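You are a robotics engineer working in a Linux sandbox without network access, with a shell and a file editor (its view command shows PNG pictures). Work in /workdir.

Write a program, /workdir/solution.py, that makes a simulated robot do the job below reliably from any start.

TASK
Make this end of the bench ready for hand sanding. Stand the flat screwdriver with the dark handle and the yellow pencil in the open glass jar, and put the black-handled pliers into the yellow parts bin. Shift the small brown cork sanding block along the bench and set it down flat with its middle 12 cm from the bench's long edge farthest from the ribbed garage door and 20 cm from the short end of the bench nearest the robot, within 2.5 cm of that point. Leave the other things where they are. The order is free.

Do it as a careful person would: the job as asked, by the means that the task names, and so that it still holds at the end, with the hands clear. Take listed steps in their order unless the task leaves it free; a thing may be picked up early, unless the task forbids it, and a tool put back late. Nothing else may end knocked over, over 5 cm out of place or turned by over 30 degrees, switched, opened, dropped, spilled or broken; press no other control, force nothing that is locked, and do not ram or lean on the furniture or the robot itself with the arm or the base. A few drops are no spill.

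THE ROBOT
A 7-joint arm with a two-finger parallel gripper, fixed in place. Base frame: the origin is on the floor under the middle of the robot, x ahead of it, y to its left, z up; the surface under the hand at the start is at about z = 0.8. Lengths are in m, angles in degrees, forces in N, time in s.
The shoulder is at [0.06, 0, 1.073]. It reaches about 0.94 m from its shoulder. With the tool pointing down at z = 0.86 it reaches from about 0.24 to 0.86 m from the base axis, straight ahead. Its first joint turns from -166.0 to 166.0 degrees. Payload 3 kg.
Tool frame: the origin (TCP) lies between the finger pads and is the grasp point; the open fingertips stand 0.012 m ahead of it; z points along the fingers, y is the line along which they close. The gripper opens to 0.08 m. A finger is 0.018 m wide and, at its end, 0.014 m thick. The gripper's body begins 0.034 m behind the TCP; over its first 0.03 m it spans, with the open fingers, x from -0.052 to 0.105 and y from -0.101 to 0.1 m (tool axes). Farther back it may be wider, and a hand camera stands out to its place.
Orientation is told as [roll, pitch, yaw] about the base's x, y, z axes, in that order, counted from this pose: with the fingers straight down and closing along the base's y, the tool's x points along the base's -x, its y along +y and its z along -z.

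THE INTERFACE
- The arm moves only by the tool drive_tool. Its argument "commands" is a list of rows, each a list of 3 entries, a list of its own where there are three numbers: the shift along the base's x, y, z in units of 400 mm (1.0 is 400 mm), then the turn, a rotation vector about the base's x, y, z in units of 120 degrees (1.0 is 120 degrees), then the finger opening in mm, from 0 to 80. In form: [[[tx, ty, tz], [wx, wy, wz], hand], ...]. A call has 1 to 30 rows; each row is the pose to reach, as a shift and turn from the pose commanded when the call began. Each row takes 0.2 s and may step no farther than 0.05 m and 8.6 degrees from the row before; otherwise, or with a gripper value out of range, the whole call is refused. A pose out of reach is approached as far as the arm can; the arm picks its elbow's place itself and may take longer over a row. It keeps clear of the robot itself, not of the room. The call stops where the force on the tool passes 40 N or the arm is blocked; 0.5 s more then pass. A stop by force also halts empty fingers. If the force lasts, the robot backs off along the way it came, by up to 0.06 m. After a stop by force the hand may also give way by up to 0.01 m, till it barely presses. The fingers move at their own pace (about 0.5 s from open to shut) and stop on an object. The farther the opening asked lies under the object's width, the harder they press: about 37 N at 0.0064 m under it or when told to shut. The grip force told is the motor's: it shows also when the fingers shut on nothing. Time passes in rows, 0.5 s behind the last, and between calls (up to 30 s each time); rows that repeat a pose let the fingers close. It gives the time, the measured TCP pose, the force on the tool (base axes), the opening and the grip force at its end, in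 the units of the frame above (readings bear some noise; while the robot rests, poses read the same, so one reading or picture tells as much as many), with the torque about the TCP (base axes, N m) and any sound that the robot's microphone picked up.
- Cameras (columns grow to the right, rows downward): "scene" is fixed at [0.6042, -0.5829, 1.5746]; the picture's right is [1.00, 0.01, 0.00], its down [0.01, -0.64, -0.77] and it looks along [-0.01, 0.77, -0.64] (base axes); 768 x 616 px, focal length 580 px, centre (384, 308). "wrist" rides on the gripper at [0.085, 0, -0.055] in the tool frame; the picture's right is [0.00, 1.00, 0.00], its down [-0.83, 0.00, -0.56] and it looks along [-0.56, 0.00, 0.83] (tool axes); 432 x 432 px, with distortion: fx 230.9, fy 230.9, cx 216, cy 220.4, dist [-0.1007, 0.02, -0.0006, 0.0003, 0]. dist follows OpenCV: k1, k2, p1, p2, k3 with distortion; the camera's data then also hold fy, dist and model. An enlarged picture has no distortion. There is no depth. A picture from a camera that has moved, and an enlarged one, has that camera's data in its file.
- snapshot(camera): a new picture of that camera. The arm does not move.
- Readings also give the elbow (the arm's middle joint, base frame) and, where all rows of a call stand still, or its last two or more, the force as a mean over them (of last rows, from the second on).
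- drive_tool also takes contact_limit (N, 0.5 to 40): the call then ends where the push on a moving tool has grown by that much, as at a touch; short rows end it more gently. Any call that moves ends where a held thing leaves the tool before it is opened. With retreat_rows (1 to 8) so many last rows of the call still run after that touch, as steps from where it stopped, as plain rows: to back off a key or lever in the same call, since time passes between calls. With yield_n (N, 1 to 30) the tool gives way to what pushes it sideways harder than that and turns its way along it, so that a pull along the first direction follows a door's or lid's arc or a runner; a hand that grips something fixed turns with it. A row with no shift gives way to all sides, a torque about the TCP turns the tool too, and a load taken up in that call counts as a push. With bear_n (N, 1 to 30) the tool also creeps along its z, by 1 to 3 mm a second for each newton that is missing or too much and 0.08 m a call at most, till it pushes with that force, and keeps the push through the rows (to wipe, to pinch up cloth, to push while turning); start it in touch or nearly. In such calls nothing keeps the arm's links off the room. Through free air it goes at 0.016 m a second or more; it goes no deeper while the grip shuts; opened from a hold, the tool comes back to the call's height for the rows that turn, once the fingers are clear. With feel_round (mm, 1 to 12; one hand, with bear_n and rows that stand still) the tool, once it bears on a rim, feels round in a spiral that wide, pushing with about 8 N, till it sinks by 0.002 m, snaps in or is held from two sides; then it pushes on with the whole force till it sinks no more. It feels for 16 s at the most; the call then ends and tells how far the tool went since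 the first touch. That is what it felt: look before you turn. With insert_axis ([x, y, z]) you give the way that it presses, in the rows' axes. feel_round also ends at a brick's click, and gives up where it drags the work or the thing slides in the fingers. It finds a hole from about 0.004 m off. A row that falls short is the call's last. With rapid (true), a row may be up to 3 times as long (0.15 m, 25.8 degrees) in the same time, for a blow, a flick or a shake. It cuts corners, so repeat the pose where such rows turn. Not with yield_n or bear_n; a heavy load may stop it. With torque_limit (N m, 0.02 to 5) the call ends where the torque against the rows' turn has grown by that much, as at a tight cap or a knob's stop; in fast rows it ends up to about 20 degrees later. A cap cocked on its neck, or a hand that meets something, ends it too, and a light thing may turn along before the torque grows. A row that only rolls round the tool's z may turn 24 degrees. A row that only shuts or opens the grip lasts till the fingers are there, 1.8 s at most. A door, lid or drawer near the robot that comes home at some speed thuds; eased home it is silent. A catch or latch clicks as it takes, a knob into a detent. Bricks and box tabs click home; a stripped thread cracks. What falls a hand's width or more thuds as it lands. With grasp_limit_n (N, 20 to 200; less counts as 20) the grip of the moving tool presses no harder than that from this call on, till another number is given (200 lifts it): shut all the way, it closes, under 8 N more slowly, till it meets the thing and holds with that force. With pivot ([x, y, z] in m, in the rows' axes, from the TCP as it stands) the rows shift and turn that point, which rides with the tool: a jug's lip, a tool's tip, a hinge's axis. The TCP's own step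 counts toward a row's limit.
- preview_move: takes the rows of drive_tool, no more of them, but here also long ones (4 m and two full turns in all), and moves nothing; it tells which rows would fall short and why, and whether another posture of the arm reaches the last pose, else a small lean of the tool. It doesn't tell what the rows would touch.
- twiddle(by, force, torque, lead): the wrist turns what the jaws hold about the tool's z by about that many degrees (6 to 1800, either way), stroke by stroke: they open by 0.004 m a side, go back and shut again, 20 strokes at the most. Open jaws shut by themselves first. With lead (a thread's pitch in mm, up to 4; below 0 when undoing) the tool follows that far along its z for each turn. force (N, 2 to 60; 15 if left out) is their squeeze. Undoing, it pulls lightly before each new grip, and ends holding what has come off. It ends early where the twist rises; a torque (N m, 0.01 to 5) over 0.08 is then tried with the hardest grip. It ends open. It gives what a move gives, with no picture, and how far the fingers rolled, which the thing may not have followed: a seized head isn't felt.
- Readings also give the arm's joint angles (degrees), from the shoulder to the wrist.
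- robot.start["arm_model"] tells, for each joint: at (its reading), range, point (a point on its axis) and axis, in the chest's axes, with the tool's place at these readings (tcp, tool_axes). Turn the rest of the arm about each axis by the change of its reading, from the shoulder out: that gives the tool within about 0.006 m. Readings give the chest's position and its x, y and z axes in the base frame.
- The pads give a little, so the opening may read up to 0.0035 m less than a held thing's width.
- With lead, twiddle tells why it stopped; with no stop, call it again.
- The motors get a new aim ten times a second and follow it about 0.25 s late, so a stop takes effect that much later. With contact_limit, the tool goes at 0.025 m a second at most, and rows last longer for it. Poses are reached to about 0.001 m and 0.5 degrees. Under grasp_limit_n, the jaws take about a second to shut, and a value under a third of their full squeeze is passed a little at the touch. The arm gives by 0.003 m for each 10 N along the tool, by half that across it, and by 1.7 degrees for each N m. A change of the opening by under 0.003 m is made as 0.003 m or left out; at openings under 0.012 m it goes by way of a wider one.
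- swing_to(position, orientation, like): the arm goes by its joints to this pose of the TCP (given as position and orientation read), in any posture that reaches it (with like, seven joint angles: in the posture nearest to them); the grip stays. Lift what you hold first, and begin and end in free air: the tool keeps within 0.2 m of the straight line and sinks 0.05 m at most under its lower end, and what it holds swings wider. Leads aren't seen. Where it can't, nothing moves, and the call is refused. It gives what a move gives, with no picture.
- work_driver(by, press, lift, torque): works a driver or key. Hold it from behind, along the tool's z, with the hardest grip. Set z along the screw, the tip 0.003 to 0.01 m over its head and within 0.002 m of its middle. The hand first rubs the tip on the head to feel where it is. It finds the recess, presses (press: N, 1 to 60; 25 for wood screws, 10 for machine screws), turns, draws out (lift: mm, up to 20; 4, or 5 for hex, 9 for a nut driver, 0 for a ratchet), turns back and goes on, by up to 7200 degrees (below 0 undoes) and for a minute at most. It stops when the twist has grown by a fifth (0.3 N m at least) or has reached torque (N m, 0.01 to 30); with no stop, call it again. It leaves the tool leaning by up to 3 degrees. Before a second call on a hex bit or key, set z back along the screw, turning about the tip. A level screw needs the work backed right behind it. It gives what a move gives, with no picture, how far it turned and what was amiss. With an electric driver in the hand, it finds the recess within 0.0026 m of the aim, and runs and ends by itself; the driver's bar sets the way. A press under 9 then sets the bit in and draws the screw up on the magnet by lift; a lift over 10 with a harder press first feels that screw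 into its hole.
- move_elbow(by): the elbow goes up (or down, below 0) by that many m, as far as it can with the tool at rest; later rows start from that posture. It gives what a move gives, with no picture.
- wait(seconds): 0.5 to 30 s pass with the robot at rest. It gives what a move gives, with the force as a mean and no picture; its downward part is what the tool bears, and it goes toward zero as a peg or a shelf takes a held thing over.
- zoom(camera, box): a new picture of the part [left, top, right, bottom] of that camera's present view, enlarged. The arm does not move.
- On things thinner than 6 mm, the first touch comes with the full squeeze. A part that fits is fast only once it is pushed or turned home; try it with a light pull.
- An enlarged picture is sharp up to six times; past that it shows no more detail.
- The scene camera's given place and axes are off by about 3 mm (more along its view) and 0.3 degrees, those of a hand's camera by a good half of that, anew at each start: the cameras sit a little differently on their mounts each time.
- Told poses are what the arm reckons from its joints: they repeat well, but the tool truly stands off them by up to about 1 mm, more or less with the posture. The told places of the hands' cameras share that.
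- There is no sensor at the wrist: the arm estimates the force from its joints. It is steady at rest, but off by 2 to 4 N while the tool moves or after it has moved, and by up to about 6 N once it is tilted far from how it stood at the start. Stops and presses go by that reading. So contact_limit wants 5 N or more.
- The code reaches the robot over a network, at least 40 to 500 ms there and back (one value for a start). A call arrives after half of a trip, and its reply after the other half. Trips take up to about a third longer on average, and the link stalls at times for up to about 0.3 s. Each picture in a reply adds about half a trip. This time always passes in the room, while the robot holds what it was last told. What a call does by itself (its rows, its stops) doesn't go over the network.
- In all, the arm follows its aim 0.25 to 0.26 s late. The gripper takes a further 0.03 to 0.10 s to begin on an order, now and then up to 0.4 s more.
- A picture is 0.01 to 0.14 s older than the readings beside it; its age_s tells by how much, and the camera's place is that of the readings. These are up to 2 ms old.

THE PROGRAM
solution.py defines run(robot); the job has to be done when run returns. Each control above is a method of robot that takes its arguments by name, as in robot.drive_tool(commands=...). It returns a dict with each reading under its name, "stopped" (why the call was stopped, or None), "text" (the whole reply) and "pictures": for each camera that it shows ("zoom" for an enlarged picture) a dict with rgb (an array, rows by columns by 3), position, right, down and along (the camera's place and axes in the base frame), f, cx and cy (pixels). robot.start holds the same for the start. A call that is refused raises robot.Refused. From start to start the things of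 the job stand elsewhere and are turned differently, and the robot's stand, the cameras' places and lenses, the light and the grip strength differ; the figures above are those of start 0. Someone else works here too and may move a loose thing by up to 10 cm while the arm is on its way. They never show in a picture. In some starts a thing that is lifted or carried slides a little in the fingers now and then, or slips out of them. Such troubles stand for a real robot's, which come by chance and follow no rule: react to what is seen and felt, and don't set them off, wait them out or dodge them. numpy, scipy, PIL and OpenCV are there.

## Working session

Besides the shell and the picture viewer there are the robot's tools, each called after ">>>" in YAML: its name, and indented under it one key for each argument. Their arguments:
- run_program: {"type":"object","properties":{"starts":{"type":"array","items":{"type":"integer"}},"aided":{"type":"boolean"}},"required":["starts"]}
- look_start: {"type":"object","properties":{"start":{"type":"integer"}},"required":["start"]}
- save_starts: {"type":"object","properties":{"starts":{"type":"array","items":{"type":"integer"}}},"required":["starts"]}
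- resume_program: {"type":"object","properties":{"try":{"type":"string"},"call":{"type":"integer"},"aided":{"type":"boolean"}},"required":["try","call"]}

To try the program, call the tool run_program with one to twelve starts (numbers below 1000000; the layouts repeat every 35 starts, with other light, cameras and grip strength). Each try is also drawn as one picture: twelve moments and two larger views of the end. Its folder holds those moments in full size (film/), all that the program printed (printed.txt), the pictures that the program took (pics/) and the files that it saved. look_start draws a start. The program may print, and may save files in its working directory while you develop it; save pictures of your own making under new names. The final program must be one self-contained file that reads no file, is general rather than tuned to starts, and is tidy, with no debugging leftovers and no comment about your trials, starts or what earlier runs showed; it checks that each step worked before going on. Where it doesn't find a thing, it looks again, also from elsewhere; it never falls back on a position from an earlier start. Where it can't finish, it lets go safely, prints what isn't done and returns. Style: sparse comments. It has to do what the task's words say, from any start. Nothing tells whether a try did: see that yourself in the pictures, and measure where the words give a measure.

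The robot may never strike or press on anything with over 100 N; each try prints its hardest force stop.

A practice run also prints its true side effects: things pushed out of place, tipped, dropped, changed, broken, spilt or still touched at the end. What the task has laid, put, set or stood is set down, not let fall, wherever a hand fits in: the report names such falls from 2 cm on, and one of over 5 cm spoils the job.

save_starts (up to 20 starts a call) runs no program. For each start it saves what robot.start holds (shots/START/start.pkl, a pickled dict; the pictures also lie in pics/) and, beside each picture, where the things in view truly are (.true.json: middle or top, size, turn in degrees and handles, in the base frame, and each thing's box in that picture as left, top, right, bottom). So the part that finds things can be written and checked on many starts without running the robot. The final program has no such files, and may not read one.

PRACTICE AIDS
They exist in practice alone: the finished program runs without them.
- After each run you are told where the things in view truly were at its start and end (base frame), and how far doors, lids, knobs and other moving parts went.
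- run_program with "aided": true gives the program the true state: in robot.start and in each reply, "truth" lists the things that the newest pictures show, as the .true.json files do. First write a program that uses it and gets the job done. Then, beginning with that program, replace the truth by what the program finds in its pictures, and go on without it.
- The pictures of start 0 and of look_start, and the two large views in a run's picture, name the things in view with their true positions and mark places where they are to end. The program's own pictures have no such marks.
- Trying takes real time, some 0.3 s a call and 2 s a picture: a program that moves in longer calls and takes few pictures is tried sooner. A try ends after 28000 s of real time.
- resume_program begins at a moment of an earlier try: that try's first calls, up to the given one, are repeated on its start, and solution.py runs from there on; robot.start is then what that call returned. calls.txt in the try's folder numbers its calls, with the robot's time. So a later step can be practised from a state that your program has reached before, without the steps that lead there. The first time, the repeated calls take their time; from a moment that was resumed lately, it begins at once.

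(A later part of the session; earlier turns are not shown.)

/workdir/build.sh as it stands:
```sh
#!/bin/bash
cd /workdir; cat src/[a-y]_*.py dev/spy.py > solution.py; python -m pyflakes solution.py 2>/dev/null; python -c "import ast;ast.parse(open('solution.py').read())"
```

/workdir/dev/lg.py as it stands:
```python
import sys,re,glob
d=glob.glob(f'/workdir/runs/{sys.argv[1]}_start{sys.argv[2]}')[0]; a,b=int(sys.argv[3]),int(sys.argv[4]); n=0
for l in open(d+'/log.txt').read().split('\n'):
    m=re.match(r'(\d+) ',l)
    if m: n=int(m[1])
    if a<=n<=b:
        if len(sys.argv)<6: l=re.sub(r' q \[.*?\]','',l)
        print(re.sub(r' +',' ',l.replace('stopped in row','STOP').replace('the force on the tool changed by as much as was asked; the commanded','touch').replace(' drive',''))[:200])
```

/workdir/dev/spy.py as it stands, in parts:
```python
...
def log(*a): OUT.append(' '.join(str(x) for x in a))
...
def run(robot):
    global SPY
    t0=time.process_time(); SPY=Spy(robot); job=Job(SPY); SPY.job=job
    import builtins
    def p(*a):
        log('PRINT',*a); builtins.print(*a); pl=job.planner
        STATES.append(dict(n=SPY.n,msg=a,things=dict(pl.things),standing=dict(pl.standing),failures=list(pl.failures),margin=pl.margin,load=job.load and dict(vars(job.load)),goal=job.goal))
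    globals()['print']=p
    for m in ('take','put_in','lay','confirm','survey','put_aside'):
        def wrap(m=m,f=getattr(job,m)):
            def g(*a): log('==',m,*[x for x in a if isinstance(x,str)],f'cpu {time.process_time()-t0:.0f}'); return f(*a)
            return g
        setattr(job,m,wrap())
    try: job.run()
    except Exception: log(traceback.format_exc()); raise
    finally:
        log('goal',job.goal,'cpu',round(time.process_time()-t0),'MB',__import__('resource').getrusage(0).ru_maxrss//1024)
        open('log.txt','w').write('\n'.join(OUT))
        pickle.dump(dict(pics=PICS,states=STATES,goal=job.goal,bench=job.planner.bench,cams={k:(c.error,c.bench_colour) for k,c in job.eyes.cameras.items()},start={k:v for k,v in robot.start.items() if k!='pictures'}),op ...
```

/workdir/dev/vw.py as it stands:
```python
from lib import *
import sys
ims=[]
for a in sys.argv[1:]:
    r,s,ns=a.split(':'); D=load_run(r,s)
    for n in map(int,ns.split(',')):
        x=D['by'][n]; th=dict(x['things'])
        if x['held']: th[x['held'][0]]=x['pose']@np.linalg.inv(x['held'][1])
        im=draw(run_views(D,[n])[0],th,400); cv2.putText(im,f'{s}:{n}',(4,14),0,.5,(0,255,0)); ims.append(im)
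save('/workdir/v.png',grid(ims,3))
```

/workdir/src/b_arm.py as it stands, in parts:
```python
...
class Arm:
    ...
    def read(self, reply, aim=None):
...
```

```bash
cd /workdir && python - <<'EOF'
p='/workdir/dev/spy.py'; s=open(p).read()
if 'faulthandler' not in s:
    s=s.replace("    t0=time.process_time();","    import faulthandler; faulthandler.enable()\n    t0=time.process_time();")
open(p,'w').write(s)
EOF
./build.sh; cat > dev/mon.sh <<'EOF'
#!/bin/bash
for i in $(seq 1 3000); do echo "$(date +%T) avail $(free -m | awk '/Mem/{print $7}') $(ps -eo user,rss --sort=-rss | awk 'NR>1&&$2>60000{printf "%s:%d ",$1,$2/1024}')"; sleep 1; done > /tmp/mon.txt
EOF
chmod +x dev/mon.sh; nohup setsid dev/mon.sh >/dev/null 2>&1 & 
sleep 1; python dev/lg.py 013 88 108 129
```

```text
108 227.6 [0.519, -0.112, 0.827] F 0.0 op 0.076 
109 230.1 [0.519, -0.112, 0.814] F 0.5 op 0.076 STOP 9: touch pos 
110 231.0 [0.52, -0.112, 0.815] F 0.3 op 0.076 
 see screwdriver [0.425 0.085 0.812] -86 err [ 5. -9.] [ 0.25 -0.03 0.31]
113 234.5 [0.519, -0.112, 0.814] F 0.2 op 0.0544 
114 235.8 [0.519, -0.112, 0.834] F -2.4 op 0.0544 pliers t1 inhand [-62. -8. 23.] 
115 239.3 [0.519, -0.112, 1.097] F -1.9 op 0.0544 pliers t1 inhand [-62. -8. 24.] 
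 hold pliers [-63. -0. 24.] 165 -> [-61. -0. 22.] 167
== put_in cpu 52
118 247.0 [0.808, 0.337, 1.11] F -2.7 op 0.0536 pliers t56 inhand [-62. -7. 31.] 
119 248.3 [0.838, 0.382, 1.11] F -2.0 op 0.0536 pliers t61 inhand [-61. -7. 31.] 
 see bin [0.834 0.382 0.8 ] -164 err [ 1. -0.] [0.81 0.81 1.49]
 hold pliers [-61. -0. 22.] 167 -> [-64. -0. 32.] 165
122 250.7 [0.838, 0.383, 1.121] F -2.8 op 0.0536 pliers t60 inhand [-61. -7. 31.] 
123 252.2 [0.831, 0.381, 1.11] F -1.5 op 0.0536 pliers t52 inhand [-62. -8. 30.] 
 see bin [0.834 0.382 0.8 ] -164 err [ 1. -0.] [0.78 0.78 1.62]
 hold pliers [-64. -0. 32.] 165 -> [-64. -0. 32.] 165
 MOVED parts bin [0.833, 0.382, 0.862] [0.84, 0.383, 0.862] -74.0 -74.0 tilt 0
126 255.5 [0.831, 0.381, 1.07] F 0.8 op 0.0 pliers t179 inhand [-128. 50. 225.] STOP 4: the held thing left the tool; the commanded pose is now the measured one 
127 256.9 [0.831, 0.381, 1.07] F 0.8 op 0.0 pliers t179 inhand [-128. 50. 225.] 
PRINT pliers: the pliers slipped out of the fingers
== put_aside cpu 54
== survey cpu 54
128 260.3 [0.562, 0.472, 1.204] F -1.1 op 0.0 
```

>>> run_program:
  starts: [87,91]
  aided: true

```text
start 87: the program ran to its end; ended at 378 s after 208 calls; force stops 0; side effects: none; picture: runs/014_start87/film.png
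truly, at the start (base frame, m): flat screwdriver middle [0.214, 0.519, 0.813], turned -123.0 degrees; brush jar middle [0.489, 0.666, 0.879], turned -100.0 degrees; pencil middle [0.339, 0.559, 0.804], turned -77.0 degrees; pliers middle [0.139, 0.315, 0.808], turned 42.0 degrees; parts bin middle [0.738, 0.434, 0.862], turned -45.0 degrees; sanding block middle [0.275, 0.739, 0.815], turned -90.0 degrees; sheet sander switch middle [0.381, 0.287, 0.969], slid to 0.0 (shut 0.0, open 0.01)
truly, at the end (base frame, m): flat screwdriver middle [0.489, 0.664, 0.903], turned -69.0 degrees; brush jar middle [0.489, 0.666, 0.879], turned -100.0 degrees; pencil middle [0.49, 0.674, 0.87], turned -42.0 degrees; pliers middle [0.728, 0.414, 0.812], turned 44.0 degrees; parts bin middle [0.739, 0.434, 0.862], turned -45.0 degrees; sanding block middle [0.169, 0.373, 0.815], turned -90.0 degrees; sheet sander switch middle [0.381, 0.287, 0.969], slid to 0.0 (shut 0.0, open 0.01); rear paper clamp middle [0.32, 0.247, 0.819], turned to -0.0 degrees (shut 0.0, open 70.0); sheet sander middle [0.375, 0.28, 0.883], turned 52.0 degrees; front paper clamp middle [0.431, 0.39, 0.819], turned to -0.0 degrees (shut 0.0, open 70.0)
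truly, parts that move: sheet sander switch slides from 0 (shut) to 10 (open) mm: 0 at the start, 0 to 0 on the way, 0 at the end; front paper clamp turns from 0 (shut) to 70 (open) degrees: -0 at the start, -0 to -0 on the way, -0 at the end; rear paper clamp turns from 0 (shut) to 70 (open) degrees: -0 at the start, -0 to -0 on the way, -0 at the end

start 91: the program ran to its end; ended at 250 s after 130 calls; force stops 0; side effects: none; picture: runs/014_start91/film.png
truly, at the start (base frame, m): flat screwdriver middle [0.414, 0.019, 0.813], turned -123.0 degrees; brush jar middle [0.8, 0.182, 0.879], turned 149.0 degrees; pencil middle [0.539, 0.059, 0.804], turned -77.0 degrees; pliers middle [0.303, -0.247, 0.808], turned -116.0 degrees; parts bin middle [0.908, -0.076, 0.862], turned -16.0 degrees; sanding block middle [0.395, 0.193, 0.815], turned -90.0 degrees; bench top top [0.67, 0.89, 0.8], turned -90.0 degrees; sheet sander switch middle [0.581, -0.213, 0.969], slid to 0.0 (shut 0.0, open 0.01); rear paper clamp middle [0.52, -0.253, 0.819], turned to -0.0 degrees (shut 0.0, open 70.0); sheet sander middle [0.575, -0.22, 0.883], turned 52.0 degrees
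truly, at the end (base frame, m): flat screwdriver middle [0.799, 0.182, 0.904], turned 162.0 degrees; brush jar middle [0.8, 0.182, 0.879], turned 149.0 degrees; pencil middle [0.807, 0.19, 0.871], turned 16.0 degrees; pliers middle [0.92, -0.054, 0.812], turned -110.0 degrees; parts bin middle [0.909, -0.074, 0.862], turned -16.0 degrees; sanding block middle [0.37, -0.13, 0.815], turned 90.0 degrees; bench top top [0.67, 0.89, 0.8], turned -90.0 degrees; sheet sander switch middle [0.581, -0.213, 0.969], slid to 0.0 (shut 0.0, open 0.01); rear paper clamp middle [0.52, -0.253, 0.819], turned to -0.0 degrees (shut 0.0, open 70.0); sheet sander middle [0.575, -0.22, 0.883], turned 52.0 degrees; front paper clamp middle [0.631, -0.11, 0.819], turned to -0.0 degrees (shut 0.0, open 70.0)
truly, parts that move: sheet sander switch slides from 0 (shut) to 10 (open) mm: 0 at the start, 0 to 0 on the way, 0 at the end; rear paper clamp turns from 0 (shut) to 70 (open) degrees: -0 at the start, -0 to -0 on the way, -0 at the end; front paper clamp turns from 0 (shut) to 70 (open) degrees: -0 at the start, -0 to -0 on the way, -0 at the end
```

```bash
cd /workdir && pkill -f mon.sh; awk 'NR%12==0' /tmp/mon.txt | head -40; sort -k3 -n /tmp/mon.txt | head -3; python dev/sum.py 014; head -16 runs/014_start87/log.txt | cut -c1-110
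```

```text
014_start87 SURVEY T:pen L T:pen P (g2 l1) C 0.8 T:pli L T:pli P (g6 l1) [drop 41 t1] C 0.051 T:scr P {168 [64 -0 43] 33 -> [65 -0 41] 33} (g1 l3) C 0.66 T:blo L  cpu 60 MB 643
014_start91 SURVEY T:pen P (g3 l1) C 0.75 T:pli P (g8 l1) [drop 58 t1] C 0.042 T:scr P {87 [64 -0 42] 33 -> [61 0 47] 33} (g1 l2) C 0.67 T:blo L  cpu 33 MB 422
== survey cpu 0
3 drive 3.6 [0.274, 0.718, 1.14] q [68, 34, 2, 63, 16, 76, 77] F 2.5 op 0.08   
6 drive 8.1 [0.233, 0.476, 1.145] q [63, 0, 8, 105, -2, 90, -7] F 3.8 op 0.08   
9 drive 12.5 [0.411, 0.688, 1.173] q [62, 28, 6, 73, -24, 59, -90] F 1.4 op 0.08   
12 drive 15.5 [0.483, 0.422, 1.204] q [46, 1, 3, 100, -14, 71, -118] F 2.0 op 0.08   
15 drive 18.4 [0.547, 0.324, 1.205] q [39, -1, -2, 103, -13, 71, -117] F 3.1 op 0.08   
18 drive 22.3 [0.501, 0.601, 1.195] q [55, 29, 4, 64, -19, 75, -96] F 1.2 op 0.08   
21 drive 27.9 [0.253, 0.364, 1.145] q [58, -17, 5, 124, -1, 88, -8] F 1.6 op 0.08   
24 drive 31.9 [0.298, 0.636, 1.144] q [60, 30, 8, 66, 9, 92, 62] F 1.3 op 0.08   
27 drive 35.0 [0.351, 0.652, 1.147] q [57, 33, 9, 61, 6, 87, 43] F 0.2 op 0.08   
30 drive 38.4 [0.336, 0.417, 1.145] q [47, -1, 10, 107, -2, 89, -8] F 1.4 op 0.08   
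33 drive 42.9 [0.533, 0.611, 1.172] q [48, 28, 10, 73, -26, 59, -89] F 1.5 op 0.08   
36 drive 45.7 [0.624, 0.38, 1.205] q [31, 17, 8, 78, -15, 77, -119] F -0.2 op 0.08   
   see bin [0.736 0.435 0.8  ] -136 err [-2.  1.] [0.73]
   see sander [0.373 0.283 0.8  ] 52 err [-2.  3.] [0.47]
   see jar [0.487 0.667 0.8  ] 90 err [-2.  1.] [0.49]awk: fatal: cannot open file `/tmp/mon.txt' for reading: No such file or directory
sort: cannot read: /tmp/mon.txt: No such file or directory
```

```bash
cd /workdir && cat > dev/slides.py <<'EOF'
import sys,glob,re,numpy as np
for pat in sys.argv[1:]:
  for d in sorted(glob.glob(f'/workdir/runs/{pat}*')):
    o=[]; last=None; step=''
    try: L=open(d+'/log.txt').read().split('\n')
    except Exception: continue
    for l in L:
        m=re.match(r'(\d+) \w+ (\S+) \[.*?, .*?, (.*?)\].* op (\S+) (\w+) t(\d+) inhand \[(.*?)\]',l)
        if l.startswith('== '): step=l.split()[1]
        if l.startswith('== take'): last=None; k=0
        if m:
            p=np.array(m[7].split(),float); t=float(m[2]); z=float(m[3])
            if last is None: t0=t-1.3; o.append(f'|{m[5][:3]}')
            elif np.abs(p-last).max()>3.2 and not (m[5]=='pliers' and z<.99 and step!='take'): o.append(f"{m[1]}@{tl-t0:.0f}-{t-t0:.0f}s:"+("OUT" if float(m[4])<.002 else ','.join(f'{x:.0f}' for x in p-last)))
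            last=p; tl=t
    s=' '.join(o)
    if '@' in s: print(d.split('/')[-1],s)
EOF
python dev/slides.py 011 012 013 014; cd dev; python vw.py 013:88:116,120,124,117,121,125
```

```text
011_start35 |pen 34@13-22s:-57,130,390 |pen |pli 89@1-4s:-40,-1,27 95@13-20s:-1,73,262 96@20-23s:0,-78,17 |scr 125@11-13s:0,1,5 |blo
011_start39 |pen |pen |pli 75@4-9s:-10,0,13 |blo 333@4-10s:-3,-6,1
011_start44 |pen |pen |pli |pli 162@1-4s:24,-2,21 163@4-10s:27,3,11 |scr |blo
011_start51 |pen |pen |pli 77@1-4s:-68,-5,42 83@10-17s:-50,-485,1070 84@17-22s:241,470,133 |scr |blo
011_start66 |pen |pen |scr |pli |blo 192@11-15s:-198,219,254
012_start70 |pen |pen 55@1-3s:OUT |pen |pli |pli |scr 171@4-10s:-5,1,7 |blo
012_start71 |pen |pen |pli |pli 137@1-4s:OUT 138@4-6s:OUT |pli |blo |scr
012_start72 |pen |pen |pli |pli 112@1-5s:-16,0,10 |scr |blo
012_start74 |pen |pen |pli 84@1-5s:-4,-1,3 |scr 120@4-11s:2,1,6 |blo |blo
012_start78 |pen |pli 57@1-5s:-15,0,9 |scr |blo
013_start74 |pen |pen |pli |scr 111@1-4s:3,0,4 |blo
013_start83 |pen |pen |pli |scr 147@11-18s:2,-1,-7 |blo
013_start86 |pen |pen |pli |pli 111@1-3s:OUT |pli 142@1-5s:1,1,4 |scr |blo
013_start88 |pen |pen |pli |pli 118@5-12s:0,1,7 126@18-21s:OUT |scr |blo
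014_start91 |pen |pli |scr 87@4-9s:-3,1,4 |blo
```

View /workdir/v.png

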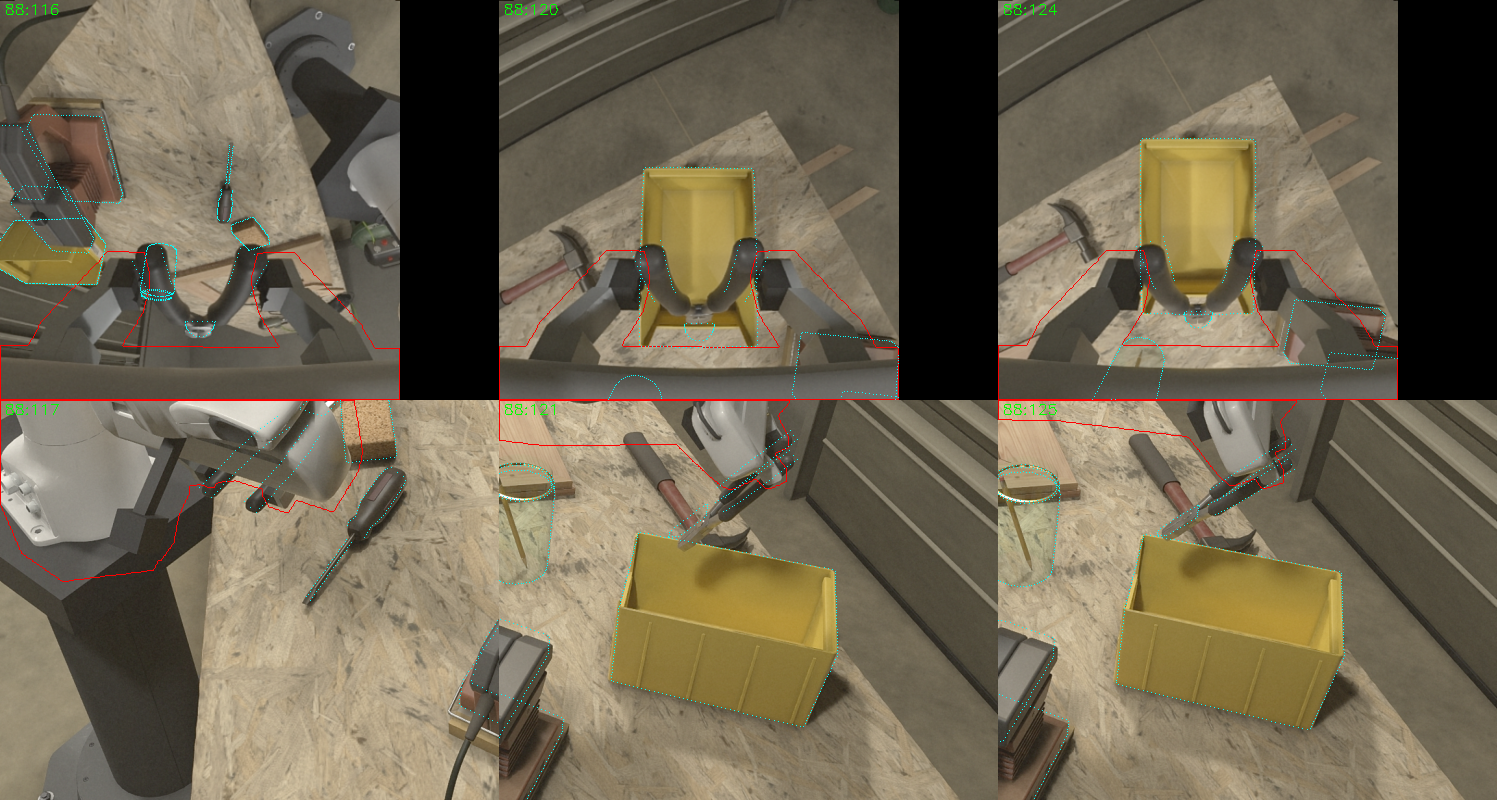

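```bash
cd /workdir && sed -n 116,128p runs/013_start88/calls.txt; cat > solution.py <<'EOF'
def run(robot):
    for k in range(16):
        r = robot.wait(seconds=1.5)
        p = [t for t in r.get("truth", []) if t["name"] == "pliers"]
        print(r["time"], r["opening"], r["grasp_force"], p and (p[0]["centre"], p[0]["tilt"]))
        if r["opening"] < 0.01:
            break
EOF
```

```text
116 239.4 s snapshot
117 239.7 s zoom
118 247.0 s drive_tool
119 248.3 s drive_tool
120 248.5 s snapshot
121 248.8 s zoom
122 250.7 s drive_tool
123 252.2 s drive_tool
124 252.5 s snapshot
125 252.8 s zoom
126 255.5 s drive_tool
127 256.9 s drive_tool
128 260.3 s drive_tool
```

>>> resume_program:
  try: "013_start88"
  call: 119
  aided: true

```text
start 88: the program ran to its end; ended at 283 s after 16 calls; force stops 0; side effects: bench pliers is still touched; bench pliers/arm is still touched; picture: runs/015_start88/film.png
truly, at the start (base frame, m): flat screwdriver middle [0.42, 0.094, 0.813], turned -78.0 degrees; brush jar middle [0.534, 0.412, 0.879], turned -153.0 degrees; pencil middle [0.481, 0.211, 0.804], turned -32.0 degrees; pliers middle [0.506, -0.119, 0.808], turned -166.0 degrees; parts bin middle [0.833, 0.382, 0.862], turned -74.0 degrees; sanding block middle [0.303, 0.252, 0.815], turned -45.0 degrees; bench top top [-0.014, 0.891, 0.8], turned -45.0 degrees; long mitred rail middle [0.281, 0.445, 0.819], turned 43.0 degrees; sheet sander switch middle [0.703, 0.048, 0.969], slid to 0.0 (shut 0.0, open 0.01)
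truly, at the end (base frame, m): flat screwdriver middle [0.42, 0.094, 0.813], turned -78.0 degrees; brush jar middle [0.534, 0.412, 0.879], turned -153.0 degrees; pencil middle [0.525, 0.412, 0.872], turned 105.0 degrees; pliers middle [0.812, 0.383, 1.045], turned -164.0 degrees; parts bin middle [0.833, 0.382, 0.862], turned -74.0 degrees; sanding block middle [0.303, 0.252, 0.815], turned -45.0 degrees; bench top top [-0.014, 0.891, 0.8], turned -45.0 degrees; sheet sander switch middle [0.703, 0.048, 0.969], slid to 0.0 (shut 0.0, open 0.01); front paper clamp middle [0.665, 0.156, 0.819], turned to -0.0 degrees (shut 0.0, open 70.0); claw hammer middle [0.648, 0.701, 0.813], turned -45.0 degrees; sheet sander middle [0.704, 0.039, 0.883], turned 97.0 degrees
truly, parts that move: sheet sander switch slides from 0 (shut) to 10 (open) mm: 0 at the start, 0 to 0 on the way, 0 at the end; front paper clamp turns from 0 (shut) to 70 (open) degrees: -0 at the start, -0 to -0 on the way, -0 at the end; rear paper clamp turns from 0 (shut) to 70 (open) degrees: -0 at the start, -0 to -0 on the way, -0 at the end
250.5 0.0536 33.3 ([0.812, 0.383, 1.046], 60)
252.7 0.0536 33.5 ([0.812, 0.383, 1.046], 60)
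254.8 0.0536 33.3 ([0.812, 0.383, 1.046], 61)
257.0 0.0536 33.1 ([0.812, 0.383, 1.046], 61)
259.2 0.0536 33.0 ([0.812, 0.383, 1.046], 61)
261.3 0.0536 33.4 ([0.812, 0.383, 1.046], 61)
263.5 0.0536 33.3 ([0.812, 0.383, 1.046], 61)
265.7 0.0536 33.6 ([0.812, 0.383, 1.046], 61)
267.9 0.0536 32.8 ([0.812, 0.383, 1.046], 61)
270.1 0.0536 34.2 ([0.812, 0.383, 1.046], 61)
272.2 0.0536 33.4 ([0.812, 0.383, 1.046], 61)
274.4 0.0536 33.5 ([0.812, 0.383, 1.046], 61)
276.6 0.0536 33.2 ([0.812, 0.383, 1.046], 61)
278.8 0.0536 33.4 ([0.812, 0.383, 1.045], 61)
280.9 0.0536 32.9 ([0.812, 0.383, 1.045], 61)
283.1 0.0536 33.7 ([0.812, 0.383, 1.045], 61)
```

```bash
cd /workdir && ./build.sh && wc -l src/*.py dev/spy.py && cat src/a_head.py src/b_arm.py
```

```text
   90 src/a_head.py
  162 src/b_arm.py
  126 src/c_shapes.py
  368 src/d_plan.py
  162 src/e_view.py
  151 src/f_bench.py
  252 src/g_things.py
  410 src/h_job.py
   56 dev/spy.py
 1777 total
"""Tidy the end of the bench: pencil and screwdriver into the jar, pliers into the bin, cork block to its place."""
import contextlib

import cv2
import numpy as np
from scipy import ndimage, optimize, spatial
from scipy.spatial.transform import Rotation

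UP = np.array([0.0, 0.0, 1.0])
TOOL_DOWN = np.diag([-1.0, 1.0, -1.0])

BENCH_Z = 0.8
BENCH_WIDTH = 0.84
GOAL_FROM_END, GOAL_FROM_EDGE = 0.20, 0.12
JAR_HEIGHT, JAR_FLOOR, JAR_MOUTH, JAR_RIM, JAR_RADIUS = 0.158, 0.007, 0.041, 0.0428, 0.048
BIN_LENGTH, BIN_WIDTH, BIN_HEIGHT, BIN_LIP, BIN_FLOOR = 0.235, 0.15, 0.125, 0.07, 0.003
BLOCK_LENGTH, BLOCK_WIDTH, BLOCK_HEIGHT = 0.11, 0.062, 0.03


class Trouble(Exception):
    """A step did not work out; the job may try it again."""


# ---------------------------------------------------------------- geometry

def turn(axis, angle):
    """Rigid transforms for turns about the x, y or z axis."""
    angle = np.asarray(angle, float)
    i, j = {"x": (1, 2), "y": (2, 0), "z": (0, 1)}[axis]
    out = np.tile(np.eye(4), angle.shape + (1, 1))
    out[..., i, i] = out[..., j, j] = np.cos(angle)
    out[..., j, i], out[..., i, j] = np.sin(angle), -np.sin(angle)
    return out


def shift(x=0.0, y=0.0, z=0.0):
    offset = np.stack(np.broadcast_arrays(x, y, z), -1)
    out = np.tile(np.eye(4), offset.shape[:-1] + (1, 1))
    out[..., :3, 3] = offset
    return out


def frame(rotation, position):
    out = np.eye(4)
    out[:3, :3], out[:3, 3] = rotation, position
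    return out


def flat(x, y, heading=0.0):
    """Frame on the bench top."""
    return shift(x, y, BENCH_Z) @ turn("z", heading)


def heading(pose):
    return np.arctan2(pose[..., 1, 0], pose[..., 0, 0])


def apply(pose, points):
    return np.asarray(points) @ np.swapaxes(pose[..., :3, :3], -1, -2) + pose[..., None, :3, 3]


def unit(v):
    return v / np.maximum(np.linalg.norm(v, axis=-1, keepdims=True), 1e-9)


def rotvec(a, b):
    """Rotation vector, in base axes, that turns pose a into pose b."""
    return Rotation.from_matrix(b[..., :3, :3] @ np.swapaxes(a[..., :3, :3], -1, -2)).as_rotvec()


def apart(a, b):
    return np.linalg.norm(b[..., :3, 3] - a[..., :3, 3], axis=-1), np.linalg.norm(rotvec(a, b), axis=-1)


def blend(a, b, t):
    return frame(Rotation.from_rotvec(t * rotvec(a, b)).as_matrix() @ a[:3, :3], (1 - t) * a[:3, 3] + t * b[:3, 3])


def combos(*values):
    return [v.ravel() for v in np.meshgrid(*values, indexing="ij")]


def span(low, high, step):
    return np.linspace(low, high, int(np.ceil(abs(high - low) / step - 1e-6)) + 1)


def circle(count):
    angle = np.arange(count) * 2 * np.pi / count
    return np.c_[np.cos(angle), np.sin(angle), np.zeros(count)]


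# ---------------------------------------------------------------- arm

FELL_SHORT = "the arm fell short"
WRIST_BEHIND_TOOL, WRIST_OFF_AXIS = 0.21, 0.088
EASY_STRETCH, FULL_STRETCH = 0.7, 0.711


class Kinematics:
    def __init__(self, start):
        model = start["arm_model"]
        chest = frame(np.array(start["chest axes"]).T, start["chest position"])
        self.points = apply(chest, model["point"])
        self.axes = unit(np.array(model["axis"]) @ chest[:3, :3].T)
        self.tool = chest @ frame(Rotation.from_matrix(np.array(model["tool_axes"]).T).as_matrix(), model["tcp"])
        self.at = np.radians(model["at"])
        self.low, self.high = np.radians(model["range"]).T
        self.low[3] = np.radians(44)  # the elbow stays short of full stretch
        self.shoulder = self.points[1]

    def forward(self, q):
        """Tool poses, joint points and joint axes for rows of joint angles."""
        pose = np.tile(np.eye(4), (len(q), 1, 1))
        points, axes = [], []
        for point, axis, angle in zip(self.points, self.axes, (q - self.at).T):
            points.append(pose[:, :3, :3] @ point + pose[:, :3, 3])
            axes.append(pose[:, :3, :3] @ axis)
            step = np.tile(np.eye(4), (len(q), 1, 1))
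            step[:, :3, :3] = Rotation.from_rotvec(angle[:, None] * axis).as_matrix()
            step[:, :3, 3] = point - step[:, :3, :3] @ point
            pose = pose @ step
        return pose @ self.tool, np.stack(points, 1), np.stack(axes, 1)

    def bearing(self, points):
        return np.arctan2(points[..., 1] - self.shoulder[1], points[..., 0] - self.shoulder[0])

    def stretch(self, poses):
        """The least distance from shoulder to wrist that each pose takes."""
        offset = self.shoulder - poses[..., :3, 3] + WRIST_BEHIND_TOOL * poses[..., :3, 2]
        along = (offset * poses[..., :3, 2]).sum(-1)
        return np.hypot(along, np.linalg.norm(np.cross(offset, poses[..., :3, 2]), axis=-1) - WRIST_OFF_AXIS)

    def raised(self, poses, heights):
        """The poses higher up, and drawn in where that would overstretch the arm."""
        limit = np.maximum(self.stretch(poses), EASY_STRETCH)
        poses = shift(z=heights) @ poses
        inward = unit((self.shoulder - poses[..., :3, 3]) * [1, 1, 0])
        for _ in range(3):
            poses[..., :3, 3] += inward * np.maximum(0, self.stretch(poses) - limit)[..., None]
        return poses

    def solve(self, poses, seed=None):
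        """Elbow-up joint angles for the poses, and how awkward each is (infinite when out of reach)."""
        if seed is None:
            bearing = self.bearing(poses[:, :3, 3] - 0.2 * poses[:, :3, 2])
            r = poses[:, :3, :3] @ TOOL_DOWN
            yaw = np.arctan2(r[:, 1, 0] - r[:, 0, 1], r[:, 0, 0] + r[:, 1, 1])
            middle = (self.low[6] + self.high[6]) / 2
            q = np.tile(np.radians([0.0, 10, 0, 105, 0, 65, 0]), (len(poses), 1))
            q[:, 0], q[:, 6] = bearing, (bearing - yaw - middle + np.pi) % (2 * np.pi) - np.pi + middle
        else:
            q = np.array(np.broadcast_to(seed, (len(poses), 7)))
        for step in range(36):
            tool, points, axes = self.forward(q)
            error = np.c_[poses[:, :3, 3] - tool[:, :3, 3], 0.3 * rotvec(tool, poses)]
            jacobian = np.concatenate([np.cross(axes, tool[:, None, :3, 3] - points), 0.3 * axes], 2)
            ease = -q * np.array([0, 0, 0.5, 0, 0.08, 0, 0]) * (step < 26)
            error -= np.einsum("nji,nj->ni", jacobian, ease)
            normal = np.swapaxes(jacobian, 1, 2) @ jacobian + 1e-4 * np.eye(6)
            move = ease + (jacobian @ np.linalg.solve(normal, error[..., None]))[..., 0]
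            q = np.clip(q + move / np.maximum(1, np.abs(move).max(1, keepdims=True) / 0.3), self.low, self.high)
        distance, angle = apart(self.forward(q)[0], poses)
        room = np.degrees(np.minimum(q - self.low, self.high - q))
        cost = (np.maximum(0, 1 - room / [25, 25, 25, 14, 25, 60, 35]) ** 2 @ [1, 1, 1, 1, 1, 3, 2]
                + 0.2 * q[:, 4] ** 2 + 0.2 * q[:, 2] ** 2)
        reached = (distance < 0.001) & (angle < 0.01) & (np.delete(room, 3, 1).min(1) > 6)
        return q, np.where(reached, cost, np.inf)

    def solids(self, q):
        """Convex hulls round the links, for blanking them out of pictures."""
        tool, points, axes = (a[0] for a in self.forward(q[None]))
        ball = np.vstack([circle(8), circle(8)[:, [0, 2, 1]], circle(8)[:, [2, 0, 1]]])
        knots = [points[1] - 0.33 * UP, points[1], points[3], points[5], points[6], tool[:3, 3] - 0.14 * tool[:3, 2]]
        radii = (0.11, 0.115, 0.115, 0.1, 0.07, 0.055)
        return [np.vstack([knots[k] + radii[k] * ball, knots[k + 1] + radii[k + 1] * ball]) for k in range(5)]

    def links(self, q):
        """Points on the underside of the wrist and forearm."""
        _, points, axes = self.forward(q)
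        elbow, wrist, side = points[:, 3], points[:, 5], axes[:, 5]
        balls = [(wrist + k * side, 0.058) for k in (-0.075, 0, 0.075)]
        balls += [(wrist + t * (elbow - wrist) + k * side, 0.05) for t in (0.25, 0.5, 0.8) for k in (-0.06, 0.06)]
        shell = np.vstack([circle(10), circle(8) * 0.7 - UP * 0.71, -UP])
        return np.concatenate([centre[:, None] + radius * shell for centre, radius in balls], 1)


class Arm:
    def __init__(self, robot):
        self.robot = robot
        self.kinematics = Kinematics(robot.start)
        self.grip = 0.08
        self.read(robot.start)

    def read(self, reply, aim=None):
        orientation = Rotation.from_euler("xyz", reply["orientation"], degrees=True).as_matrix()
        self.pose = frame(orientation @ TOOL_DOWN, reply["position"])
        self.joints = np.radians(reply["joint angles"])
        self.opening = reply["opening"]
        self.force = np.array(reply["wrist_force"])
        self.aim = self.pose
        if aim is not None and not reply["stopped"] and self.is_at(aim):
            self.aim = aim
        return reply["stopped"]

    def is_at(self, pose):
        distance, angle = apart(self.pose, pose)
        return distance < 0.005 and angle < 0.035

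    def rows(self, poses):
        return [[((p[:3, 3] - self.aim[:3, 3]) / 0.4).tolist(), (np.degrees(rotvec(self.aim, p)) / 120).tolist(),
                 float(np.clip(self.grip * 1000, 0, 80))] for p in poses]

    def follow(self, poses, step=0.035, **options):
        """Drive through the poses; gives the reason if the arm stopped early."""
        path, last = [], self.aim
        for pose in poses:
            distance, angle = apart(last, pose)
            count = int(max(distance / step, angle / np.radians(7))) + 1
            path += [blend(last, pose, (k + 1) / count) for k in range(count)]
            last = pose
        while path:
            part = path[:30]
            part = part[:next((k for k, p in enumerate(part) if apart(self.aim, p)[1] > 2.9), 30)]
            path = path[len(part):]
            stopped = self.read(self.robot.drive_tool(commands=self.rows(part), **options), part[-1])
            if stopped:
                return stopped
            if not self.is_at(part[-1]):
                self.read(self.robot.wait(seconds=0.5), part[-1])
                if not self.is_at(part[-1]):
                    return FELL_SHORT
        return None

    def set_grip(self, opening):
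        self.grip = opening
        self.follow([self.aim] * 4)

    def lift_elbow(self, joints):
        """Bring the elbow back up if it has sunk well under where it is in the given posture."""
        planned, now = self.kinematics.forward(np.array([joints, self.joints]))[1][:, 3, 2]
        if now < planned - 0.04:
            self.read(self.robot.move_elbow(by=float(planned - now)), self.aim)

    def swing(self, pose, joints):
        angles = Rotation.from_matrix(pose[:3, :3] @ TOOL_DOWN).as_euler("xyz", degrees=True)
        try:
            reply = self.robot.swing_to(position=pose[:3, 3].tolist(), orientation=angles.tolist(),
                                        like=np.degrees(joints).tolist())
        except self.robot.Refused as refusal:
            return str(refusal)
        return self.read(reply, pose) or (None if self.is_at(pose) else FELL_SHORT)
```

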